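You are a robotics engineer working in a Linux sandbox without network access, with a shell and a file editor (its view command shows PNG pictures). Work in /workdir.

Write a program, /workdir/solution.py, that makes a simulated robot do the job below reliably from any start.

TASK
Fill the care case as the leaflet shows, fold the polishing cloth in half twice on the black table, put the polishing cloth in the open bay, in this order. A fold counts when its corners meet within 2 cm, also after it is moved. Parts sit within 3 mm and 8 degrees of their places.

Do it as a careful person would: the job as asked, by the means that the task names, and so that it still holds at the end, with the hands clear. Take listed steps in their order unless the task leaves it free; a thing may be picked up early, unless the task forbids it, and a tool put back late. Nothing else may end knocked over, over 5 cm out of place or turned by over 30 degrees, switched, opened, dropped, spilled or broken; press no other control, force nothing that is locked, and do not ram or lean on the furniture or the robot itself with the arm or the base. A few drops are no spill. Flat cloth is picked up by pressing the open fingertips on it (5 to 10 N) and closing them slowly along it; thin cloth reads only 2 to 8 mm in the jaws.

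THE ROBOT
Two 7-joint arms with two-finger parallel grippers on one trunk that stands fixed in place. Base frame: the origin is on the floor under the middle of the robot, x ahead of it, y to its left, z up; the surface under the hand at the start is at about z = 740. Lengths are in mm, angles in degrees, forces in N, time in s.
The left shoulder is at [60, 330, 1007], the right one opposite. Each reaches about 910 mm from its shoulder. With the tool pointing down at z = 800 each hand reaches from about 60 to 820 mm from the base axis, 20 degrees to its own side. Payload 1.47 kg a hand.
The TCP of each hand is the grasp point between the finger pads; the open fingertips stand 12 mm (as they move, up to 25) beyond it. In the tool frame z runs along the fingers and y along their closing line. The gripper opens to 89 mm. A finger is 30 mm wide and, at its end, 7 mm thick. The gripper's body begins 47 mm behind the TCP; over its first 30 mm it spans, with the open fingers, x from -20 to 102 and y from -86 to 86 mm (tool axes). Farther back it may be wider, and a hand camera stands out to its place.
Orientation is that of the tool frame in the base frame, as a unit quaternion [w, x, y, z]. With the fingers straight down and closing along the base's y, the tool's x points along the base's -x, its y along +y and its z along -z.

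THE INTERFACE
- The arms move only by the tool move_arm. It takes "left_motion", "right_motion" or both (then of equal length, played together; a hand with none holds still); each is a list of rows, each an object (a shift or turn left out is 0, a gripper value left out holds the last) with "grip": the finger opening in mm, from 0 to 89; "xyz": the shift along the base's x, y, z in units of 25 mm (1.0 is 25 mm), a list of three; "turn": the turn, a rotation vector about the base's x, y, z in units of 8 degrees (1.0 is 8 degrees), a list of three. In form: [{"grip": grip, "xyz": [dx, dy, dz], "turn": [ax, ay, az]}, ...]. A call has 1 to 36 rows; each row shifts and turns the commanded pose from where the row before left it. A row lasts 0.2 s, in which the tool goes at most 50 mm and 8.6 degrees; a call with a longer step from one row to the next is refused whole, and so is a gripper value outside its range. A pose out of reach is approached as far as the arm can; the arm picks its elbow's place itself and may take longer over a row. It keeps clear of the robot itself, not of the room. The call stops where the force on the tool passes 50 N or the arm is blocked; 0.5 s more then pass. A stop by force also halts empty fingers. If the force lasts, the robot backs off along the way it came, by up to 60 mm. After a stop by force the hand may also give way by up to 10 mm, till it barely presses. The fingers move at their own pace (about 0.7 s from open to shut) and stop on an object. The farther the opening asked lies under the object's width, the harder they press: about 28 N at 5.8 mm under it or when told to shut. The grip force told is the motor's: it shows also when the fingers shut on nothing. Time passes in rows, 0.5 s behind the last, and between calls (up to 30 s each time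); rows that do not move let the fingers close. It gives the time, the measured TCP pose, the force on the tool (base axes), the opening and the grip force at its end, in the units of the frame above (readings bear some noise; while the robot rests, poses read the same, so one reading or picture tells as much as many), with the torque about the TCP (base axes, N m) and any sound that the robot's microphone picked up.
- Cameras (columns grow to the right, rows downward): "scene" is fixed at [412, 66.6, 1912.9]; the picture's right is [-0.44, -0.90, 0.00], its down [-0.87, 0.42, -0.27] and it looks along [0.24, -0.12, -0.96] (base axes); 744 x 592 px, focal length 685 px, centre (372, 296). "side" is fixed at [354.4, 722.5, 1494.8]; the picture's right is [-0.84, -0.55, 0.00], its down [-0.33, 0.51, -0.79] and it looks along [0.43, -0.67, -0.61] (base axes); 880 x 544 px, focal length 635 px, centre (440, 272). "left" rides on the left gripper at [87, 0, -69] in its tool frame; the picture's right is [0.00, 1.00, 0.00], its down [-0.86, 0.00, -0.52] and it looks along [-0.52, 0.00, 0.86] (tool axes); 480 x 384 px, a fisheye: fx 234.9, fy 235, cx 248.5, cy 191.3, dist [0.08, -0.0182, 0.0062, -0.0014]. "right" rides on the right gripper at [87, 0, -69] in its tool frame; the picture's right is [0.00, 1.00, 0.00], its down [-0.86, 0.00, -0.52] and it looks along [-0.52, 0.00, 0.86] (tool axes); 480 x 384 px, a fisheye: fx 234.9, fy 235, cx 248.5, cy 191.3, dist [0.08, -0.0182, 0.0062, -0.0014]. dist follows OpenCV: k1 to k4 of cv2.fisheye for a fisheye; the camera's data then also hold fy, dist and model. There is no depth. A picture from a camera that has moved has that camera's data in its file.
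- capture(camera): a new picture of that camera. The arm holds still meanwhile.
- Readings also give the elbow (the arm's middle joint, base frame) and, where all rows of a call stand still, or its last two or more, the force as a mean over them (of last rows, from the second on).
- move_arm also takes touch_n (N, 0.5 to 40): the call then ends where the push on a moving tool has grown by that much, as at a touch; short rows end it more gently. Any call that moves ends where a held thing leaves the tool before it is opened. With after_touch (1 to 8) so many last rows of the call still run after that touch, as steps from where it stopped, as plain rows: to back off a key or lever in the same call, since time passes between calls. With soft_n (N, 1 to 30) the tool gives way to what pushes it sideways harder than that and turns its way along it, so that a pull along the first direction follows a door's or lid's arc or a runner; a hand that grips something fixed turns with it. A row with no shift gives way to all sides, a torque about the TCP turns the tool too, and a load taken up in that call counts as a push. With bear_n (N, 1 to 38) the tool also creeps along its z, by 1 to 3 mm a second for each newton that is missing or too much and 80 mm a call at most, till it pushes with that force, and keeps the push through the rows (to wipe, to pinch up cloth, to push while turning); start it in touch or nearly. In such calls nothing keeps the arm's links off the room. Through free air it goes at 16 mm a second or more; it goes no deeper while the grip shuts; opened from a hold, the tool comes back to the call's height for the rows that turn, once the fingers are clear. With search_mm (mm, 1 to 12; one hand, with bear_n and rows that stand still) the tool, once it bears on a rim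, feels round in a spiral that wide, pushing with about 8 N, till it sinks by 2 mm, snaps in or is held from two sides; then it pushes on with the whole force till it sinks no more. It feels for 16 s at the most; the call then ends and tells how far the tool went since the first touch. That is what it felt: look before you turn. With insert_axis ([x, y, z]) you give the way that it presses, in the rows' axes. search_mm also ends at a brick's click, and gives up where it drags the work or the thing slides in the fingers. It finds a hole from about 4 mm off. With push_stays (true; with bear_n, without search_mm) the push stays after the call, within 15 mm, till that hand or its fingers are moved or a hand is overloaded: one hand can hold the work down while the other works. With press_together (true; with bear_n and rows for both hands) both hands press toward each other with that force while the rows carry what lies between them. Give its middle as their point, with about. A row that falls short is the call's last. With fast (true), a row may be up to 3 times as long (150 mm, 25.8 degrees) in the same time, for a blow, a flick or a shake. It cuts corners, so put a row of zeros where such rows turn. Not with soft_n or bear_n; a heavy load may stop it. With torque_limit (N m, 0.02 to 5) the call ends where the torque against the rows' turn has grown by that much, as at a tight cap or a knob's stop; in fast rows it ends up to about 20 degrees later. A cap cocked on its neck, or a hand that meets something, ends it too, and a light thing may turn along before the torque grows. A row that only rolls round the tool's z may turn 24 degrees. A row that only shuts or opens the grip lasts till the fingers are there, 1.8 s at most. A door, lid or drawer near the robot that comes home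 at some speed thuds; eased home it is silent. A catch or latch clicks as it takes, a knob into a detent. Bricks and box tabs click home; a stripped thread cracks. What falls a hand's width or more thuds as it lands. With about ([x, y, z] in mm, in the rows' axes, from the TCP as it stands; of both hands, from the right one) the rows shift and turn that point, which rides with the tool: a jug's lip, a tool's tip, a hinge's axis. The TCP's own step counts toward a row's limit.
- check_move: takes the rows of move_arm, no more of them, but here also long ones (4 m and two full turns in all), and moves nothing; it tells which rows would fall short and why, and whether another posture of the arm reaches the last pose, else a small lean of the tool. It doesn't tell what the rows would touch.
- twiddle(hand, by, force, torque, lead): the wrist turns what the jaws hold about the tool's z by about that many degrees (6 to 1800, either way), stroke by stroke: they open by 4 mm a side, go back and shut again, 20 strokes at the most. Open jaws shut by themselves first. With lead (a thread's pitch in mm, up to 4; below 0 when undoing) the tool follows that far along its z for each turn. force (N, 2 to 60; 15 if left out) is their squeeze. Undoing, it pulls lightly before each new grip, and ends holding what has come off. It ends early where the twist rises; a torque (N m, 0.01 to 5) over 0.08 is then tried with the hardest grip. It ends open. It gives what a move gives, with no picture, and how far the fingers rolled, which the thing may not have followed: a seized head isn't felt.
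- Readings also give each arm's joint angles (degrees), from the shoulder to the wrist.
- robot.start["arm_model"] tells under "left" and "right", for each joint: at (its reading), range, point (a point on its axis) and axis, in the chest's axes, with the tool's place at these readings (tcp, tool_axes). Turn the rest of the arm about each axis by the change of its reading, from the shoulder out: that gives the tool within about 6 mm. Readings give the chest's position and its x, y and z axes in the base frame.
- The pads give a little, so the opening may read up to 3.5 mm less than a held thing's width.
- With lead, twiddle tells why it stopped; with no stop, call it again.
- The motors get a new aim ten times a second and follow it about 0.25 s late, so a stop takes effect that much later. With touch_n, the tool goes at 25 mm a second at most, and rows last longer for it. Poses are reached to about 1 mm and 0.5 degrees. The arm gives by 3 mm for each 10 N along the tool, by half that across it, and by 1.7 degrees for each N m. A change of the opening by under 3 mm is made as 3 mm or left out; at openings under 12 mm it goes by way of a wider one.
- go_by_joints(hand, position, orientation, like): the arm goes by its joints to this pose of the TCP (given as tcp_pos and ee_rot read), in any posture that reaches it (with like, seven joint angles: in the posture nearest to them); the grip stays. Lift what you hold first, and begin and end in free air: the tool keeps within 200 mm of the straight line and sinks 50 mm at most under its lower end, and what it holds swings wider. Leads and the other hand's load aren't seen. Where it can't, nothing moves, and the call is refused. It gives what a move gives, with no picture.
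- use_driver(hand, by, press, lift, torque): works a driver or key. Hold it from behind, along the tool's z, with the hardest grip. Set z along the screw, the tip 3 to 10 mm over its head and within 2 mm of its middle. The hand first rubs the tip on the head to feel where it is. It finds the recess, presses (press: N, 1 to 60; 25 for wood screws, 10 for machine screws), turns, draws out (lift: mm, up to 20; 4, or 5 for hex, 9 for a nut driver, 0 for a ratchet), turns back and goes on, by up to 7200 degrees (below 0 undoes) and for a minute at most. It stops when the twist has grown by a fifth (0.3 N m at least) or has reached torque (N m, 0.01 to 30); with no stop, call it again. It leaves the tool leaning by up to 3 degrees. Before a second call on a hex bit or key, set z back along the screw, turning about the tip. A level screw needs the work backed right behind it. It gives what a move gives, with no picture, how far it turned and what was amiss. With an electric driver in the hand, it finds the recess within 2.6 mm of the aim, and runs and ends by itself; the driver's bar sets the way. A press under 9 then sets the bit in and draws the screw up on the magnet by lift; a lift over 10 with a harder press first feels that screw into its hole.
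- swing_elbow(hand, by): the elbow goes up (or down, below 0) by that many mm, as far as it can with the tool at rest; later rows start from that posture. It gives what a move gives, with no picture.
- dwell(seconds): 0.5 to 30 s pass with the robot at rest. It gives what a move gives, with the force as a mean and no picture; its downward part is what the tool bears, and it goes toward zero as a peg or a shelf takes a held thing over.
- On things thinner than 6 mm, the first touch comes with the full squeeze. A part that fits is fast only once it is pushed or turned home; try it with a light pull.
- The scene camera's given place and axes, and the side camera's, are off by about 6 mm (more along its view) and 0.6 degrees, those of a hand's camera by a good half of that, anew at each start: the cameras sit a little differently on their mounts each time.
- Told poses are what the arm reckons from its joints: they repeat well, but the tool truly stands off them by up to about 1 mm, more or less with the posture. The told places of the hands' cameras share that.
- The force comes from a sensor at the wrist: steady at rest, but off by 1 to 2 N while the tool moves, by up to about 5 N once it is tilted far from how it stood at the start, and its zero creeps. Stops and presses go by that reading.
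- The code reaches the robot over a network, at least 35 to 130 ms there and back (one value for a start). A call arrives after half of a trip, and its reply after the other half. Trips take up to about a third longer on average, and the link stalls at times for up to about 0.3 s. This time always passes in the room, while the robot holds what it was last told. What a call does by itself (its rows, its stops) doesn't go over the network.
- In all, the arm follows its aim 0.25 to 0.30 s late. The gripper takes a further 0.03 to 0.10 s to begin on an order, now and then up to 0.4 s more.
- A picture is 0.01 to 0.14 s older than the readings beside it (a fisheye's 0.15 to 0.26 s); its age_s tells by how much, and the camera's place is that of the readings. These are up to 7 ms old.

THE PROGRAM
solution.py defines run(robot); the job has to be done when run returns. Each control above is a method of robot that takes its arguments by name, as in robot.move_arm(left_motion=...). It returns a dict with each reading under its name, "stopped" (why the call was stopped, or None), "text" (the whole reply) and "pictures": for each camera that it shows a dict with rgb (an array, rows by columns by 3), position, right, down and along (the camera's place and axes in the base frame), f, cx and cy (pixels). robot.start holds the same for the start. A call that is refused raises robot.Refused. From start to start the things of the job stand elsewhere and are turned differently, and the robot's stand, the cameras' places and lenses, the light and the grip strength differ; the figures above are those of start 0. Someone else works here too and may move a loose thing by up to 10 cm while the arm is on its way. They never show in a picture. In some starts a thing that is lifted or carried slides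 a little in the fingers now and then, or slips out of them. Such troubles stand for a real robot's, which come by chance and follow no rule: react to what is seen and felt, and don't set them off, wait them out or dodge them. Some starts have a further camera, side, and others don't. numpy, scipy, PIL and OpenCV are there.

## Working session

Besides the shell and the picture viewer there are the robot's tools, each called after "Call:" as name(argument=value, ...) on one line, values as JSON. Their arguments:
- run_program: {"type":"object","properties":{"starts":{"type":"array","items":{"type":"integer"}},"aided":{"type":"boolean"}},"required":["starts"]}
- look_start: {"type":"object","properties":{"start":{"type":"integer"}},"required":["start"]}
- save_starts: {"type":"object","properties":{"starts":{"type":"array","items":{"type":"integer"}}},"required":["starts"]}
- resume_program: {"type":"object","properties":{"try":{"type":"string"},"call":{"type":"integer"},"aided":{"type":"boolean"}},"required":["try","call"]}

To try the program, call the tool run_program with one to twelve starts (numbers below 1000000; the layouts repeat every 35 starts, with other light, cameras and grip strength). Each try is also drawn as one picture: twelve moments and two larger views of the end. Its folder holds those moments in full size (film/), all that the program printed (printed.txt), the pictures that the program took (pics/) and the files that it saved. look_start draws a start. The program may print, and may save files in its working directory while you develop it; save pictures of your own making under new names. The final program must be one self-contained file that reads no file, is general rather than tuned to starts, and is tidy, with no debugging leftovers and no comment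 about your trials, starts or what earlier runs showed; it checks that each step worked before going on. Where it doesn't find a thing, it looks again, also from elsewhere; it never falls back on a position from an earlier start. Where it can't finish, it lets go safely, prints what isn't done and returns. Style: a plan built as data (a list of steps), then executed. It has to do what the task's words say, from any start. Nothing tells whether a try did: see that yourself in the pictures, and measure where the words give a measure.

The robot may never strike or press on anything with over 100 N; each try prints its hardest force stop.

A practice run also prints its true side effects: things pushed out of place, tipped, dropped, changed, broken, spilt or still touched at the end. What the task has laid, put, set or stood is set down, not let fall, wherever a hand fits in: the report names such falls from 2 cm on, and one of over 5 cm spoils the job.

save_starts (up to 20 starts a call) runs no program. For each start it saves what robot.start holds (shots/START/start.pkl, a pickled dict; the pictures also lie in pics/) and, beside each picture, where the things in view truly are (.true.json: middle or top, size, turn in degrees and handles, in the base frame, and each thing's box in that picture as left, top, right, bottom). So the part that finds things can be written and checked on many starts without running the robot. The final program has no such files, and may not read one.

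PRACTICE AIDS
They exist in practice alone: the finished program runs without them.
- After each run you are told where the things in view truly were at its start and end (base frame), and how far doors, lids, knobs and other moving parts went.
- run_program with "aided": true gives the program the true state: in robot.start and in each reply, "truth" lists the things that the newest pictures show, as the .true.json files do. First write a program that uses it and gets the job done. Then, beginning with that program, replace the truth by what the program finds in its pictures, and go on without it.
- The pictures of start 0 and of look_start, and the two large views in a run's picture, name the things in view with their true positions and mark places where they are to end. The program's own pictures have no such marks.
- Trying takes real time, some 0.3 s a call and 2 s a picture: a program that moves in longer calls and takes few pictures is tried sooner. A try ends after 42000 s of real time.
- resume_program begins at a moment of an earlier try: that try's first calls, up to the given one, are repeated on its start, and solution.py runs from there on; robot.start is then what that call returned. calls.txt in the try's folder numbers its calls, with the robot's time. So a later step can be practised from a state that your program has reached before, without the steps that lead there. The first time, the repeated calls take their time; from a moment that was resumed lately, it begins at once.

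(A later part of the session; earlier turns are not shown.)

```bash
cd /workdir; ls; wc -l src/*.py exp/*.py; cat runs/021_start0/log.txt | tail -50
```

```text
__pycache__
b.sh
build.sh
exp
pics
runs
shots
solution.py
src
start0
tools
view
   194 src/a_base.py
   248 src/b_body.py
   288 src/c_sight.py
   331 src/c_sight2.py
   135 src/d_bench.py
   442 src/e_parts.py
   541 src/f_cloth.py
    66 src/g_plan.py
   115 exp/cl.py
    71 exp/cl2.py
    63 exp/cl3.py
    38 exp/cl4.py
    56 exp/cl5.py
    55 exp/cl6.py
    33 exp/e1.py
    83 exp/e10.py
    12 exp/e11.py
    63 exp/e2.py
     9 exp/e3.py
    11 exp/e4.py
   109 exp/e5.py
     5 exp/e6.py
    12 exp/e7.py
    28 exp/e8.py
    40 exp/e9.py
    70 exp/lib.py
   384 exp/old_cloth.py
   376 exp/old_parts.py
   235 exp/old_sight2.py
    23 exp/p1.py
    16 exp/p2.py
  1256 exp/sol015.py
     5 exp/v20.py
  5413 total
30 135 185 15 left hand would fall short: row 7, 8 (row 7: joint 4, 7 at its end (1 is at the shoulder); short by 8.0 mm and 1.0 degrees; another posture of the arm reaches the last pose) | right hand would fall short: row 8 (row 8: the arm would meet the robot's body; short by 9.0 mm and 1.0 degrees; no clear posture reaches the last pose from here; it does with the tool turned by [-10.0, 11.0, -3.0] degrees about the base axes)
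30 135 185 25 left hand would fall short: row 6, 7, 8 (row 6: joint 4, 7 at its end (1 is at the shoulder); short by 4.0 mm and 0.0 degrees; no clear posture reaches the last pose from here; it does with the tool turned by [0.0, 15.0, 0.0] degrees about the base axes) | right hand would fall short: row 7, 8 (row 7: the arm would meet the robot's body; short by 22.0 mm and 2.0 degrees; no clear posture reaches the last pose from he
30 135 185 35 left hand would fall short: row 6, 7, 8 (row 6: joint 4, 7 at its end (1 is at the shoulder); short by 26.0 mm and 3.0 degrees; no clear posture reaches the last pose from here; it does with the tool turned by [0.0, 30.0, 0.0] degrees about the base axes) | right hand would fall short: row 6, 7, 8 (row 6: the arm would meet the robot's body; short by 32.0 mm and 4.0 degrees; no clear posture reaches the last pose fro
30 135 185 45 left hand would fall short: row 5, 6, 7, 8 (row 5: the arm would meet the robot's body; short by 20.0 mm and 3.0 degrees; no clear posture reaches the last pose from here) | right hand would fall short: row 6, 7, 8 (row 6: joint 1 at its end (1 is at the shoulder); short by 20.0 mm and 3.0 degrees; no clear posture reaches the last pose from here)
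30 135 235 15 every row is in reach
30 135 235 25 left hand would fall short: row 7, 8 (row 7: joint 4, 7 at its end (1 is at the shoulder); short by 9.0 mm and 1.0 degrees; another posture of the arm reaches the last pose) | right hand would fall short: row 8 (row 8: joint 1 at its end (1 is at the shoulder); short by 9.0 mm and 1.0 degrees; another posture of the arm reaches the last pose)
30 135 235 35 left hand would fall short: row 6, 7, 8 (row 6: the arm would meet the robot's body; short by 18.0 mm and 3.0 degrees; another posture of the arm reaches the last pose) | right hand would fall short: row 8 (row 8: joint 1 at its end (1 is at the shoulder); short by 13.0 mm and 2.0 degrees; another posture of the arm reaches the last pose)
30 135 235 45 left hand would fall short: row 5, 6, 7, 8 (row 5: the arm would meet the robot's body; short by 19.0 mm and 4.0 degrees; no clear posture reaches the last pose from here) | right hand would fall short: row 8 (row 8: joint 1 at its end (1 is at the shoulder); short by 19.0 mm and 4.0 degrees; no clear posture reaches the last pose from here)
30 135 285 15 every row is in reach
30 135 285 25 left hand would fall short: row 7, 8 (row 7: the arm would meet the robot's body; short by 9.0 mm and 1.0 degrees; another posture of the arm reaches the last pose)
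30 135 285 35 left hand would fall short: row 6, 7, 8 (row 6: the arm would meet the robot's body; short by 11.0 mm and 2.0 degrees; another posture of the arm reaches the last pose)
30 135 285 45 left hand would fall short: row 5, 6, 7, 8 (row 5: the arm would meet the robot's body; short by 11.0 mm and 3.0 degrees; another posture of the arm reaches the last pose)
30 135 335 15 every row is in reach
30 135 335 25 left hand would fall short: row 8 (row 8: the arm would meet the robot's body; short by 15.0 mm and 3.0 degrees; another posture of the arm reaches the last pose)
30 135 335 35 left hand would fall short: row 6, 7, 8 (row 6: the arm would meet the robot's body; short by 13.0 mm and 4.0 degrees; another posture of the arm reaches the last pose)
30 135 335 45 left hand would fall short: row 5, 6, 7, 8 (row 5: the arm would meet the robot's body; short by 8.0 mm and 3.0 degrees; another posture of the arm reaches the last pose)
  [20.2 r108] experiment l [428.6,284.3,830.8] y90 l0 F[0.1,0.2,0.7] g88.7 J[-16,-6,23,148,4,37,94] r [429.4,16.1,829.7] y-90 l0 F[0.0,0.0,-0.3] g88.7 J[18,19,26,119,-12,45,141]  
150 135 185 15 left hand would fall short: row 5, 6, 7, 8 (row 5: the arm would meet the robot's body; short by 22.0 mm and 1.0 degrees; no clear posture reaches the last pose from here) | right hand would fall short: row 8 (row 8: the arm would meet the robot's body; short by 4.0 mm and 0.0 degrees; no clear posture reaches the last pose from here; it does with the tool turned by [-10.0, 11.0, -3.0] degrees about the base axes)
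150 135 185 25 left hand would fall short: row 4, 5, 6, 7, 8 (row 4: the arm would meet the robot's body; short by 8.0 mm and 1.0 degrees; no clear posture reaches the last pose from here) | right hand would fall short: row 8 (row 8: the arm would meet the robot's body; short by 33.0 mm and 3.0 degrees; no clear posture reaches the last pose from here; it does with the tool turned by [0.0, 15.0, 0.0] degrees about the base axes)
150 135 185 35 left hand would fall short: row 4, 5, 6, 7, 8 (row 4: joint 4 at its end (1 is at the shoulder); short by 22.0 mm and 3.0 degrees; no clear posture reaches the last pose from here) | right hand would fall short: row 7, 8 (row 7: the arm would meet the robot's body; short by 11.0 mm and 1.0 degrees; no clear posture reaches the last pose from here; it does with the tool turned by [0.0, 30.0, 0.0] degrees about the bas
150 135 185 45 left hand would fall short: row 4, 5, 6, 7, 8 (row 4: joint 4 at its end (1 is at the shoulder); short by 34.0 mm and 6.0 degrees; no clear posture reaches the last pose from here) | right hand would fall short: row 7, 8 (row 7: the arm would meet the robot's body; short by 14.0 mm and 2.0 degrees; no clear posture reaches the last pose from here)
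150 135 235 15 left hand would fall short: row 6, 7, 8 (row 6: the arm would meet the robot's body; short by 9.0 mm and 1.0 degrees; another posture of the arm reaches the last pose)
150 135 235 25 left hand would fall short: row 6, 7, 8 (row 6: joint 4 at its end (1 is at the shoulder); short by 27.0 mm and 3.0 degrees; no clear posture reaches the last pose from here; it does with the tool turned by [0.0, 15.0, 0.0] degrees about the base axes)
150 135 235 35 left hand would fall short: row 5, 6, 7, 8 (row 5: the arm would meet the robot's body; short by 18.0 mm and 3.0 degrees; no clear posture reaches the last pose from here; it does with the tool turned by [0.0, 30.0, 0.0] degrees about the base axes)
150 135 235 45 left hand would fall short: row 5, 6, 7, 8 (row 5: the arm would meet the robot's body; short by 13.0 mm and 3.0 degrees; no clear posture reaches the last pose from here) | right hand would fall short: row 8 (row 8: the arm would meet the robot's body; short by 9.0 mm and 2.0 degrees; no clear posture reaches the last pose from here)
150 135 285 15 left hand would fall short: row 8 (row 8: the arm would meet the robot's body; short by 20.0 mm and 2.0 degrees; another posture of the arm reaches the last pose)
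150 135 285 25 left hand would fall short: row 8 (row 8: joint 4, 7 at its end (1 is at the shoulder); short by 20.0 mm and 3.0 degrees; no clear posture reaches the last pose from here; it does with the tool turned by [14.0, 0.0, 6.0] degrees about the base axes)
150 135 285 35 left hand would fall short: row 7, 8 (row 7: joint 4, 7 at its end (1 is at the shoulder); short by 19.0 mm and 4.0 degrees; no clear posture reaches the last pose from here; it does with the tool turned by [0.0, 30.0, 0.0] degrees about the base axes)
150 135 285 45 left hand would fall short: row 6, 7, 8 (row 6: joint 4, 7 at its end (1 is at the shoulder); short by 14.0 mm and 4.0 degrees; no clear posture reaches the last pose from here; it does with the tool turned by [0.0, 30.0, 0.0] degrees about the base axes)
150 135 335 15 every row is in reach
150 135 335 25 every row is in reach
150 135 335 35 left hand would fall short: row 8 (row 8: joint 4, 7 at its end (1 is at the shoulder); short by 7.0 mm and 2.0 degrees; another posture of the arm reaches the last pose)
150 135 335 45 left hand would fall short: row 7, 8 (row 7: joint 4, 7 at its end (1 is at the shoulder); short by 8.0 mm and 3.0 degrees; no clear posture reaches the last pose from here; it does with the tool turned by [0.0, 15.0, 0.0] degrees about the base axes)
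  [22.4 r125] experiment l [428.3,354.5,830.5] y90 l0 F[0.0,0.1,0.0] g88.7 J[-20,-6,17,148,3,37,84] r [429.6,85.7,829.2] y-90 l0 F[-0.1,-0.2,-0.1] g88.7 J[26,28,25,106,-15,49,148]  
220 135 185 15 left hand would fall short: row 5, 6, 7, 8 (row 5: joint 4 at its end (1 is at the shoulder); short by 11.0 mm and 1.0 degrees; no clear posture reaches the last pose from here) | right hand would fall short: row 8 (row 8: the arm would meet the robot's body; short by 4.0 mm and 0.0 degrees; no clear posture reaches the last pose from here; it does with the tool turned by [-10.0, 11.0, -3.0] degrees about the base ax
220 135 185 25 left hand would fall short: row 4, 5, 6, 7, 8 (row 4: joint 4 at its end (1 is at the shoulder); short by 10.0 mm and 1.0 degrees; no clear posture reaches the last pose from here) | right hand would fall short: row 8 (row 8: the arm would meet the robot's body; short by 33.0 mm and 3.0 degrees; no clear posture reaches the last pose from here; it does with the tool turned by [0.0, 15.0, 0.0] degrees about the base a
220 135 185 35 left hand would fall short: row 4, 5, 6, 7, 8 (row 4: joint 4 at its end (1 is at the shoulder); short by 11.0 mm and 1.0 degrees; no clear posture reaches the last pose from here) | right hand would fall short: row 7, 8 (row 7: the arm would meet the robot's body; short by 11.0 mm and 1.0 degrees; no clear posture reaches the last pose from here; it does with the tool turned by [0.0, 30.0, 0.0] degrees about the bas
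220 135 185 45 left hand would fall short: row 4, 5, 6, 7, 8 (row 4: joint 4 at its end (1 is at the shoulder); short by 23.0 mm and 4.0 degrees; no clear posture reaches the last pose from here) | right hand would fall short: row 7, 8 (row 7: the arm would meet the robot's body; short by 31.0 mm and 5.0 degrees; no clear posture reaches the last pose from here)
220 135 235 15 left hand would fall short: row 6, 7, 8 (row 6: the arm would meet the robot's body; short by 26.0 mm and 2.0 degrees; no clear posture reaches the last pose from here; it does with the tool turned by [0.0, 15.0, 0.0] degrees about the base axes)
220 135 235 25 left hand would fall short: row 5, 6, 7, 8 (row 5: the arm would meet the robot's body; short by 9.0 mm and 1.0 degrees; no clear posture reaches the last pose from here; it does with the tool turned by [0.0, 15.0, 0.0] degrees about the base axes)
220 135 235 35 left hand would fall short: row 5, 6, 7, 8 (row 5: joint 4 at its end (1 is at the shoulder); short by 18.0 mm and 3.0 degrees; no clear posture reaches the last pose from here; it does with the tool turned by [0.0, 30.0, 0.0] degrees about the base axes) | right hand would fall short: row 8 (row 8: the arm would meet the robot's body; short by 13.0 mm and 2.0 degrees; another posture of the arm reaches the last pose
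220 135 235 45 left hand would fall short: row 5, 6, 7, 8 (row 5: the arm would meet the robot's body; short by 8.0 mm and 2.0 degrees; no clear posture reaches the last pose from here) | right hand would fall short: row 7, 8 (row 7: the arm would meet the robot's body; short by 17.0 mm and 4.0 degrees; no clear posture reaches the last pose from here)
220 135 285 15 left hand would fall short: row 8 (row 8: the arm would meet the robot's body; short by 20.0 mm and 2.0 degrees; another posture of the arm reaches the last pose)
220 135 285 25 left hand would fall short: row 8 (row 8: the arm would meet the robot's body; short by 10.0 mm and 2.0 degrees; no clear posture reaches the last pose from here; it does with the tool turned by [10.0, 11.0, 5.0] degrees about the base axes)
220 135 285 35 left hand would fall short: row 7, 8 (row 7: the arm would meet the robot's body; short by 11.0 mm and 2.0 degrees; no clear posture reaches the last pose from here; it does with the tool turned by [-9.0, 11.0, -6.0] degrees about the base axes)
220 135 285 45 left hand would fall short: row 6, 7, 8 (row 6: the arm would meet the robot's body; short by 6.0 mm and 1.0 degrees; no clear posture reaches the last pose from here; it does with the tool turned by [0.0, 30.0, 0.0] degrees about the base axes) | right hand would fall short: row 8 (row 8: the arm would meet the robot's body; short by 22.0 mm and 6.0 degrees; another posture of the arm reaches the last pose)
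220 135 335 15 every row is in reach
220 135 335 25 every row is in reach
220 135 335 35 every row is in reach
220 135 335 45 left hand would fall short: row 8 (row 8: the arm would meet the robot's body; short by 11.0 mm and 4.0 degrees; no clear posture reaches the last pose from here; it does with the tool turned by [-8.0, 11.0, -7.0] degrees about the base axes) | right hand would fall short: row 8 (row 8: the arm would meet the robot's body; short by 7.0 mm and 2.0 degrees; another posture of the arm reaches the last pose)
```

```bash
cd /workdir; cat src/a_base.py src/b_body.py
```

```text
"""Fill the record care case, fold the polishing cloth twice and lay it in the open bay.

Lengths are in mm, angles in degrees, forces in N; places are in the robot's base frame.
"""
import copy
import itertools
from dataclasses import dataclass, field, replace
from functools import cached_property, partial

import cv2
import numpy as np
from scipy import ndimage
from scipy.optimize import least_squares
from scipy.spatial import KDTree
from scipy.spatial.transform import Rotation

HANDS = ("left", "right")
OTHER = {"left": "right", "right": "left"}
SIDE = {"left": 1.0, "right": -1.0}
OPEN = 89.0


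class Trouble(Exception):
    """A step did not work; the message says what was seen or felt."""


# ---------------------------------------------------------------- geometry

def norm(v):
    return float(np.linalg.norm(v))


def unit(v):
    return np.asarray(v, float) / max(norm(v), 1e-9)


def heading(degrees):
    return np.array([np.cos(np.radians(degrees)), np.sin(np.radians(degrees))])


def bearing(v):
    return float(np.degrees(np.arctan2(v[1], v[0])))


def wrap(degrees, period=360.0):
    return (degrees + period / 2) % period - period / 2


def across(v):
    return np.array([-v[1], v[0]])


def at(xy, z):
    """Points of the plane, raised to the height z."""
    xy = np.asarray(xy, float)[..., :2]
    return np.concatenate([xy, np.broadcast_to(z, xy.shape[:-1])[..., None]], -1)


def tip_length(gap):
    """How far the fingertips stand beyond the TCP; they swing on a 55 mm link."""
    return -30.0 + float(np.sqrt(55.0 ** 2 - (gap / 2 - 9.0) ** 2))


@dataclass(frozen=True)
class Pose:
    """A TCP place, the bearing of the tool's camera side, and the lean of the fingers.

    The lean is a level vector: the way the fingers point, as long as their angle to the plumb line.
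    """
    pos: np.ndarray
    yaw: float
    lean: np.ndarray = field(default_factory=lambda: np.zeros(2))

    @property
    def rot(self):
        upright = Rotation.from_euler("xz", [180.0, self.yaw], degrees=True)
        return Rotation.from_rotvec([self.lean[1], -self.lean[0], 0.0], degrees=True) * upright

    @property
    def axes(self):
        return self.rot.as_matrix()

    @classmethod
    def of(cls, pos, rot, yaw_near):
        finger = rot.apply([0.0, 0.0, 1.0])
        lean = unit(finger[:2]) * np.degrees(np.arccos(np.clip(-finger[2], -1, 1)))
        upright = Rotation.from_rotvec([-lean[1], lean[0], 0.0], degrees=True) * rot
        yaw = yaw_near + wrap(bearing(upright.apply([1.0, 0.0, 0.0])) - yaw_near)
        return cls(np.array(pos, float), yaw, lean)

    @classmethod
    def by_tip(cls, tip, yaw, lean=(0.0, 0.0), gap=0.0):
        """The pose that puts the middle of the fingertips at tip."""
        pose = cls(np.asarray(tip, float), yaw, np.asarray(lean, float))
        return pose.shifted(-tip_length(gap) * pose.axes[:, 2])

    def tip(self, gap=0.0):
        return self.pos + tip_length(gap) * self.axes[:, 2]

    def shifted(self, by):
        return replace(self, pos=self.pos + by)

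    def raised(self, by):
        return self.shifted([0.0, 0.0, by])

    def at_height(self, z):
        return replace(self, pos=at(self.pos, z))

    def toward(self, other, share):
        return Pose(self.pos + share * (other.pos - self.pos), self.yaw + share * (other.yaw - self.yaw),
                    self.lean + share * (other.lean - self.lean))


class View:
    """One picture with its camera."""

    def __init__(self, picture):
        self.rgb = np.asarray(picture["rgb"])
        self.pos = np.array(picture["position"], float)
        axes = np.array([picture[k] for k in ("right", "down", "along")], float).T
        self.axes = Rotation.from_matrix(axes).as_matrix()
        self.focal = np.array([picture["f"], picture.get("fy", picture["f"])], float)
        self.centre = np.array([picture["cx"], picture["cy"]], float)
        self.dist = np.array(picture["dist"], float) if picture.get("model") == "fisheye" else None

    def remounted(self, fix):
        """The same picture with its camera shifted (mm) and turned (degrees) about its own axes."""
        view = copy.copy(self)
        view.pos = self.pos + self.axes @ fix[:3]
        view.axes = self.axes @ Rotation.from_rotvec(fix[3:], degrees=True).as_matrix()
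        return view

    def _bend(self, angle):
        return angle * np.polyval([*self.dist[::-1], 1.0], angle ** 2)

    def project(self, points):
        local = (np.asarray(points, float) - self.pos) @ self.axes
        if self.dist is None:
            return self.centre + self.focal * local[..., :2] / np.maximum(local[..., 2:], 1e-3)
        off = np.maximum(np.linalg.norm(local[..., :2], axis=-1, keepdims=True), 1e-9)
        angle = np.minimum(np.arctan2(off, local[..., 2:]), 1.5)
        return self.centre + self.focal * local[..., :2] / off * self._bend(angle)

    def open_at(self, pixels):
        """Whether pixels lie in the picture; in a hand's picture, above or between the open fingers."""
        size = np.array(self.rgb.shape[1::-1])
        inside = ((pixels > 4.0) & (pixels < size - 5.0)).all(-1)
        if self.dist is None:
            return inside
        aside, down = np.moveaxis((pixels - self.centre) / self.focal, -1, 0)
        return inside & (down < np.where(np.abs(aside) < 0.28, 0.55, 0.16)) & (np.hypot(aside, down) < 1.17)

    def shows(self, points):
        return self.open_at(self.project(points))

    def rays(self, pixels):
        flat = (np.asarray(pixels, float) - self.centre) / self.focal
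        off = np.maximum(np.linalg.norm(flat, axis=-1, keepdims=True), 1e-9)
        if self.dist is None:
            angle = np.arctan(off)
        else:
            angles = np.linspace(0.0, 1.5, 1000)
            angle = np.interp(off, self._bend(angles), angles)
        return np.concatenate([flat / off * np.sin(angle), np.cos(angle)], -1) @ self.axes.T

    def on_level(self, pixels, z):
        rays = self.rays(pixels)
        return self.pos + rays * (z - self.pos[2]) / np.minimum(rays[..., 2:], -1e-3)

    def sample(self, points, image=None):
        """The picture's values at a grid of points in the room; zero outside the picture."""
        pixels = self.project(points).astype(np.float32)
        return cv2.remap(self.rgb if image is None else image, pixels[..., 0], pixels[..., 1], cv2.INTER_LINEAR)


class Grid:
    """A level raster as seen from above, with x upward and y to the left."""

    def __init__(self, centre, half, cell):
        self.cell = cell
        self.corner = np.asarray(centre, float)[:2] + half
        self.shape = tuple(int(n) for n in np.broadcast_to(half, 2) * 2 / cell)
        self.xy = self.place(np.stack(np.indices(self.shape)[::-1], -1))

    def place(self, pixels):
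        return self.corner - np.asarray(pixels, float)[..., ::-1] * self.cell

    def pixel(self, xy):
        return ((self.corner - np.asarray(xy, float)[..., :2]) / self.cell)[..., ::-1]

    def read(self, image, xy, outside=0.0):
        pixels = self.pixel(xy)
        return ndimage.map_coordinates(np.asarray(image, np.float32), np.atleast_2d(pixels).T[::-1], order=1,
                                       cval=outside).T.reshape(pixels.shape[:-1])


# ---------------------------------------------------------------- the robot

ROW_TIME = 0.2
MOST_ROWS = 36
WRIST_BACK, WRIST_OUT = 247.0, 76.0
ARM_FOLDED, ARM_SPAN = 220.0, 634.0
ROLL_RANGE = 150.0
CAMERA_AT = np.array([87.0, 0.0, -69.0])
USUAL_POSTURE = [10.0, -10.0, -10.0, 125.0, 0.0, 65.0, 0.0]


def hand_boxes(gap):
    """The gripper, its camera and the wrist as boxes in the tool frame: lower and upper corners."""
    tip, inner, link = tip_length(gap), gap / 2, 53.0 + 0.4 * gap
    jaw = [[(-15, inner, tip - 8), (15, inner + 7, tip)],
           [(-15, inner, tip - 42), (15, inner + 13, tip - 8)],
           [(-14, inner, -42), (14, (inner + 21 + link) / 2, tip - 42)],
           [(-14, inner, -75), (14, link, -42)]]
    mirrored = [[(a[0], -b[1], a[2]), (b[0], -a[1], b[2])] for a, b in jaw]
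    return np.array(jaw + mirrored + [[(-24, -50, -70), (24, 50, -45)], [(-36, -50, -150), (36, 50, -70)],
                                      [(-56, -17, -125), (-32, 17, -78)], [(70, -16, -102), (111, 16, -62)],
                                      [(36, -10, -135), (90, 10, -85)], [(-46, -46, -300), (46, 46, -150)]], float)


def hand_points(pose, gap):
    """Points all over the hand at this pose."""
    boxes = hand_boxes(gap)
    shares = np.array(list(itertools.product([0.0, 0.5, 1.0], repeat=3)))
    return pose.pos + (boxes[:, :1] + shares * (boxes[:, 1:] - boxes[:, :1])).reshape(-1, 3) @ pose.axes.T


def hand_clearance(pose, gap, points):
    """How near the hand at this pose comes to any of these points."""
    local = (points - pose.pos) @ pose.axes
    local = local[np.abs(local[:, :2]).max(1) < 150.0]
    boxes = hand_boxes(gap)[:, :, None]
    beyond = np.maximum(boxes[:, 0] - local, local - boxes[:, 1])
    return float((np.linalg.norm(np.maximum(beyond, 0.0), axis=-1) + np.minimum(beyond.max(-1), 0.0)).min(initial=40.0))


class Body:
    """Both arms and the cameras. It keeps track of the commanded poses, as rows are relative."""

    def __init__(self, robot):
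        self.robot = robot
        self.now = robot.start
        chest = np.array(self.now["chest position"])
        self.shoulder = {h: chest + robot.start["arm_model"][h]["point"][0] for h in HANDS}
        self.mount = {h: np.zeros(6) for h in HANDS}
        self.aim = {}
        for hand in HANDS:
            roll = SIDE[hand] * self.now[hand + "_joint angles"][6]
            self.aim[hand] = self.measured(hand, self.outward(hand, self.now[hand + "_tcp_pos"]) + roll)

    def measured(self, hand, yaw_near=None):
        w, x, y, z = self.now[hand + "_ee_rot"]
        yaw_near = self.aim[hand].yaw if yaw_near is None else yaw_near
        return Pose.of(self.now[hand + "_tcp_pos"], Rotation.from_quat([x, y, z, w]), yaw_near)

    def gap(self, hand):
        return self.now[hand + "_finger_gap"]

    @property
    def slipped(self):
        return "left the tool" in (self.now["stopped"] or "")

    def force(self, hand):
        return np.array(self.now[hand + "_force"])

    def outward(self, hand, xy):
        """The bearing from the shoulder to a place; the wrist rolls about equally far to both sides of it."""
        return bearing(np.asarray(xy)[:2] - self.shoulder[hand][:2])

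    def stretch(self, hand, pose):
        """How far the wrist is from the shoulder at this pose."""
        finger = pose.axes[:, 2]
        span = pose.pos - WRIST_BACK * finger - self.shoulder[hand]
        along = span @ finger
        return float(np.hypot(along, norm(span - along * finger) - WRIST_OUT))

    def spans(self, hand, pose, spare=0.0):
        return ARM_FOLDED + spare <= self.stretch(hand, pose) <= ARM_SPAN - spare

    def reaches(self, hand, pose):
        """Whether the arm gets there without a joint at its end and without its wrist bending over backward."""
        out = self.outward(hand, pose.pos)
        most_lean = max(12.0, (norm((pose.pos - self.shoulder[hand])[:2]) - 480.0) / 5.0)
        wrist = pose.pos - WRIST_BACK * pose.axes[:, 2]
        return (abs(pose.yaw - out) <= ROLL_RANGE and pose.lean @ heading(out) <= most_lean
                and SIDE[hand] * wrist[1] > -240.0 and self.spans(hand, pose))

    def _least_lean(self, hand, pose_at):
        poses = (pose_at(lean) for lean in sorted(range(-30, 50), key=abs))
        return next((pose for pose in poses if self.spans(hand, pose, 4.0)), None) or pose_at(40.0)

    def reaching(self, hand, tip, yaw, gap=0.0, lean=(0.0, 0.0)):
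        """The pose that brings the fingertips to a place, leaning outward or inward no more than it must."""
        out = heading(self.outward(hand, tip))
        return self._least_lean(hand, lambda more: Pose.by_tip(tip, yaw, lean + more * out, gap))

    def lifted(self, hand, pose, by):
        """The pose with its fingertips higher, leaning further only where the arm is too short for that."""
        if self.spans(hand, pose.raised(by)):
            return pose.raised(by)
        return self.reaching(hand, pose.tip() + [0.0, 0.0, by], pose.yaw, lean=pose.lean)

    def apart(self, poses, gap=40.0):
        """Whether both hands and forearms have room at these poses."""
        wrists = {h: (p.pos - WRIST_BACK * p.axes[:, 2])[:2] for h, p in poses.items()}
        for hand in HANDS:
            forearm = np.linspace(self.shoulder[hand][:2], wrists[hand] - WRIST_OUT * heading(
                self.outward(hand, wrists[hand])), 30)
            if np.linalg.norm(forearm - wrists[OTHER[hand]], axis=1).min() < 172.0:
                return False
        return hand_clearance(poses["left"], gap, hand_points(poses["right"], gap)) > 8.0

    def look(self, camera):
        view = View(self.robot.capture(camera=camera)["pictures"][camera])
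        return view.remounted(self.mount[camera]) if camera in HANDS else view

    def send(self, rows, **options):
        self.now = self.robot.move_arm(**{hand + "_motion": r for hand, r in rows.items()}, **options)
        return self.now["stopped"]

    def set_grip(self, hands, openings, **options):
        """Work the fingers through a list of openings, one to a row, while the arms stand."""
        hands = [hands] if isinstance(hands, str) else hands
        return self.send({h: [{"grip": float(g)} for g in np.atleast_1d(openings)] for h in hands}, **options)

    def _spaced(self, paths, speed):
        """Cut paths of equally many poses into rows, with a soft start and a soft end."""
        turn_rate = max(speed, 240.0) / 240.0 * 7.8
        legs = [max(max(norm(b.pos - a.pos) / (speed * ROW_TIME), 1e-3,
                        np.hypot(b.yaw - a.yaw, norm(b.lean - a.lean)) / turn_rate)
                    for a, b in pairs) for pairs in zip(*(itertools.pairwise(p) for p in paths.values()))]
        marks = np.concatenate([[0.0], np.cumsum(legs)])
        soft_in, soft_out = ([0.5], [0.5, 0.15]) if speed > 80.0 else ([], [])
        steps = soft_in + [1.0] * max(int(np.ceil(marks[-1] - sum(soft_in + soft_out))), int(speed <= 80.0)) + soft_out
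        places = np.interp(np.cumsum(steps) / sum(steps) * marks[-1], marks, np.arange(len(marks)))
        whole = np.minimum(places.astype(int), len(legs) - 1)
        return {hand: [path[0]] + [path[i].toward(path[i + 1], place - i) for i, place in zip(whole, places)]
                for hand, path in paths.items()}

    def move(self, paths, speed=240.0, grip=None, rest=0, **options):
        """Take one or both hands through their poses. Returns whether a touch ended the move."""
        paths = {h: [self.aim[h]] + (p if isinstance(p, list) else [p]) for h, p in paths.items()}
        poses = {h: p[1:] + [p[-1]] * rest for h, p in self._spaced(paths, speed).items()}
        count = len(next(iter(poses.values())))
        return any(self._play({h: p[first:first + MOST_ROWS] for h, p in poses.items()}, [grip] * MOST_ROWS,
                              **options, **({"fast": True} if speed > 240.0 else {}))
                   for first in range(0, count, MOST_ROWS))

    def press(self, poses, grips, force):
        """Play one pose and one opening to a row while the fingertips bear on what is under them."""
        self._play({h: [self.aim[h]] * 4 + [q.shifted(self.aim[h].pos - p[0].pos) for q in p] for h, p in poses.items()},
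                   [grips[0]] * 4 + list(grips), bear_n=force)

    def work(self, poses, grips):
        """Play one pose and one opening to a row."""
        self._play(poses, list(grips))

    def _play(self, poses, grips, **options):
        stopped = self.send({h: [self._row(a, b, g) for a, b, g in zip([self.aim[h]] + p, p, grips)]
                             for h, p in poses.items()}, **options)
        touched = "as was asked" in (stopped or "")
        short = "out of reach" in self.now["text"] and max(self._off(h, p[-1]) for h, p in poses.items()) > 6.0
        for hand, path in poses.items():
            begin, end = self.aim[hand], path[-1]
            actual = self.measured(hand, min(path, key=lambda pose: self._off(hand, pose)).yaw)
            if touched:
                line = unit(end.pos - begin.pos)
                self.aim[hand] = begin.shifted((actual.pos - begin.pos) @ line * line)
            elif stopped or short:
                self.aim[hand] = actual
            elif "bear_n" in options:
                finger = end.axes[:, 2]
                self.aim[hand] = end.shifted(((actual.pos - end.pos) @ finger + 0.3 * options["bear_n"]) * finger)
            else:
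                free = norm(self.force(hand)) < 3.0
                self.aim[hand] = actual if free and self._off(hand, end) > 3.5 else end
        if short or (stopped and not touched):
            raise Trouble(stopped or "an arm fell short of its aim")
        return touched

    def _off(self, hand, pose):
        actual = self.measured(hand)
        return max(norm(actual.pos - pose.pos), 2.0 * np.degrees((actual.rot * pose.rot.inv()).magnitude()))

    @staticmethod
    def _row(a, b, grip):
        row = {"xyz": ((b.pos - a.pos) / 25.0).tolist(),
               "turn": ((b.rot * a.rot.inv()).as_rotvec(degrees=True) / 8.0).tolist()}
        return row if grip is None else {**row, "grip": float(grip)}

    def trim(self, hand, pose, within=0.6):
        """Take out what is left between the measured pose and the wanted one."""
        for _ in range(2):
            if self._off(hand, pose) < within:
                break
            self.send({hand: [self._row(self.measured(hand), pose, None), {}]})
        self.aim[hand] = pose

    def rise(self, hands, height):
        """Lift the fingertips straight up to a height, where they are below it."""
        lifts = {h: height - self.aim[h].tip()[2] for h in hands}
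        if max(lifts.values()) > 1.0:
            self.move({h: self.lifted(h, self.aim[h], max(by, 0.0)) for h, by in lifts.items()})

    def park(self, hands=HANDS):
        """Take the hands out to the sides, where they hide nothing, with the arms in their usual posture."""
        rests = {h: Pose(np.array([330.0, SIDE[h] * 570.0, 980.0]), SIDE[h] * 30.0) for h in hands}
        away = {h: p for h, p in rests.items() if self._off(h, p) > 5.0}
        if away:
            self.rise(away, 900.0)
            self.move(away)
        for hand in hands:
            joints = self.now[hand + "_joint angles"]
            if joints[5] < 10.0 or abs(joints[2]) > 40.0 or abs(joints[4]) > 25.0:
                self.unwind(hand, rests[hand])

    def unwind(self, hand, pose):
        """Go to a pose by the joints, into the usual posture."""
        x, y, z, w = pose.rot.as_quat()
        try:
            self.now = self.robot.go_by_joints(hand=hand, position=pose.pos.tolist(), orientation=[w, x, y, z],
                                               like=USUAL_POSTURE)
        except self.robot.Refused:
            return
        self.aim[hand] = self.measured(hand, pose.yaw)

    def viewpoint(self, hand, target, distance, yaw=None):
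        """A pose from which the hand's camera has the target midway between the fingertips and the picture's top."""
        out = self.outward(hand, target)
        sight = np.array([-np.sin(np.radians(15.0)), 0.0, np.cos(np.radians(15.0))])
        yaw, plumb = (out, 15.0) if yaw is None else (yaw, 0.0)

        def pose_at(lean):
            pose = Pose(np.asarray(target, float), yaw, (plumb + lean) * heading(out))
            return pose.shifted(-pose.axes @ (distance * sight + CAMERA_AT))

        return self._least_lean(hand, pose_at)

    def look_from(self, hand, pose):
        self.rise([hand], min(pose.tip()[2], 880.0))
        self.move({hand: pose}, grip=OPEN, rest=int(self._off(hand, pose) > 5.0))
        return self.look(hand)
```

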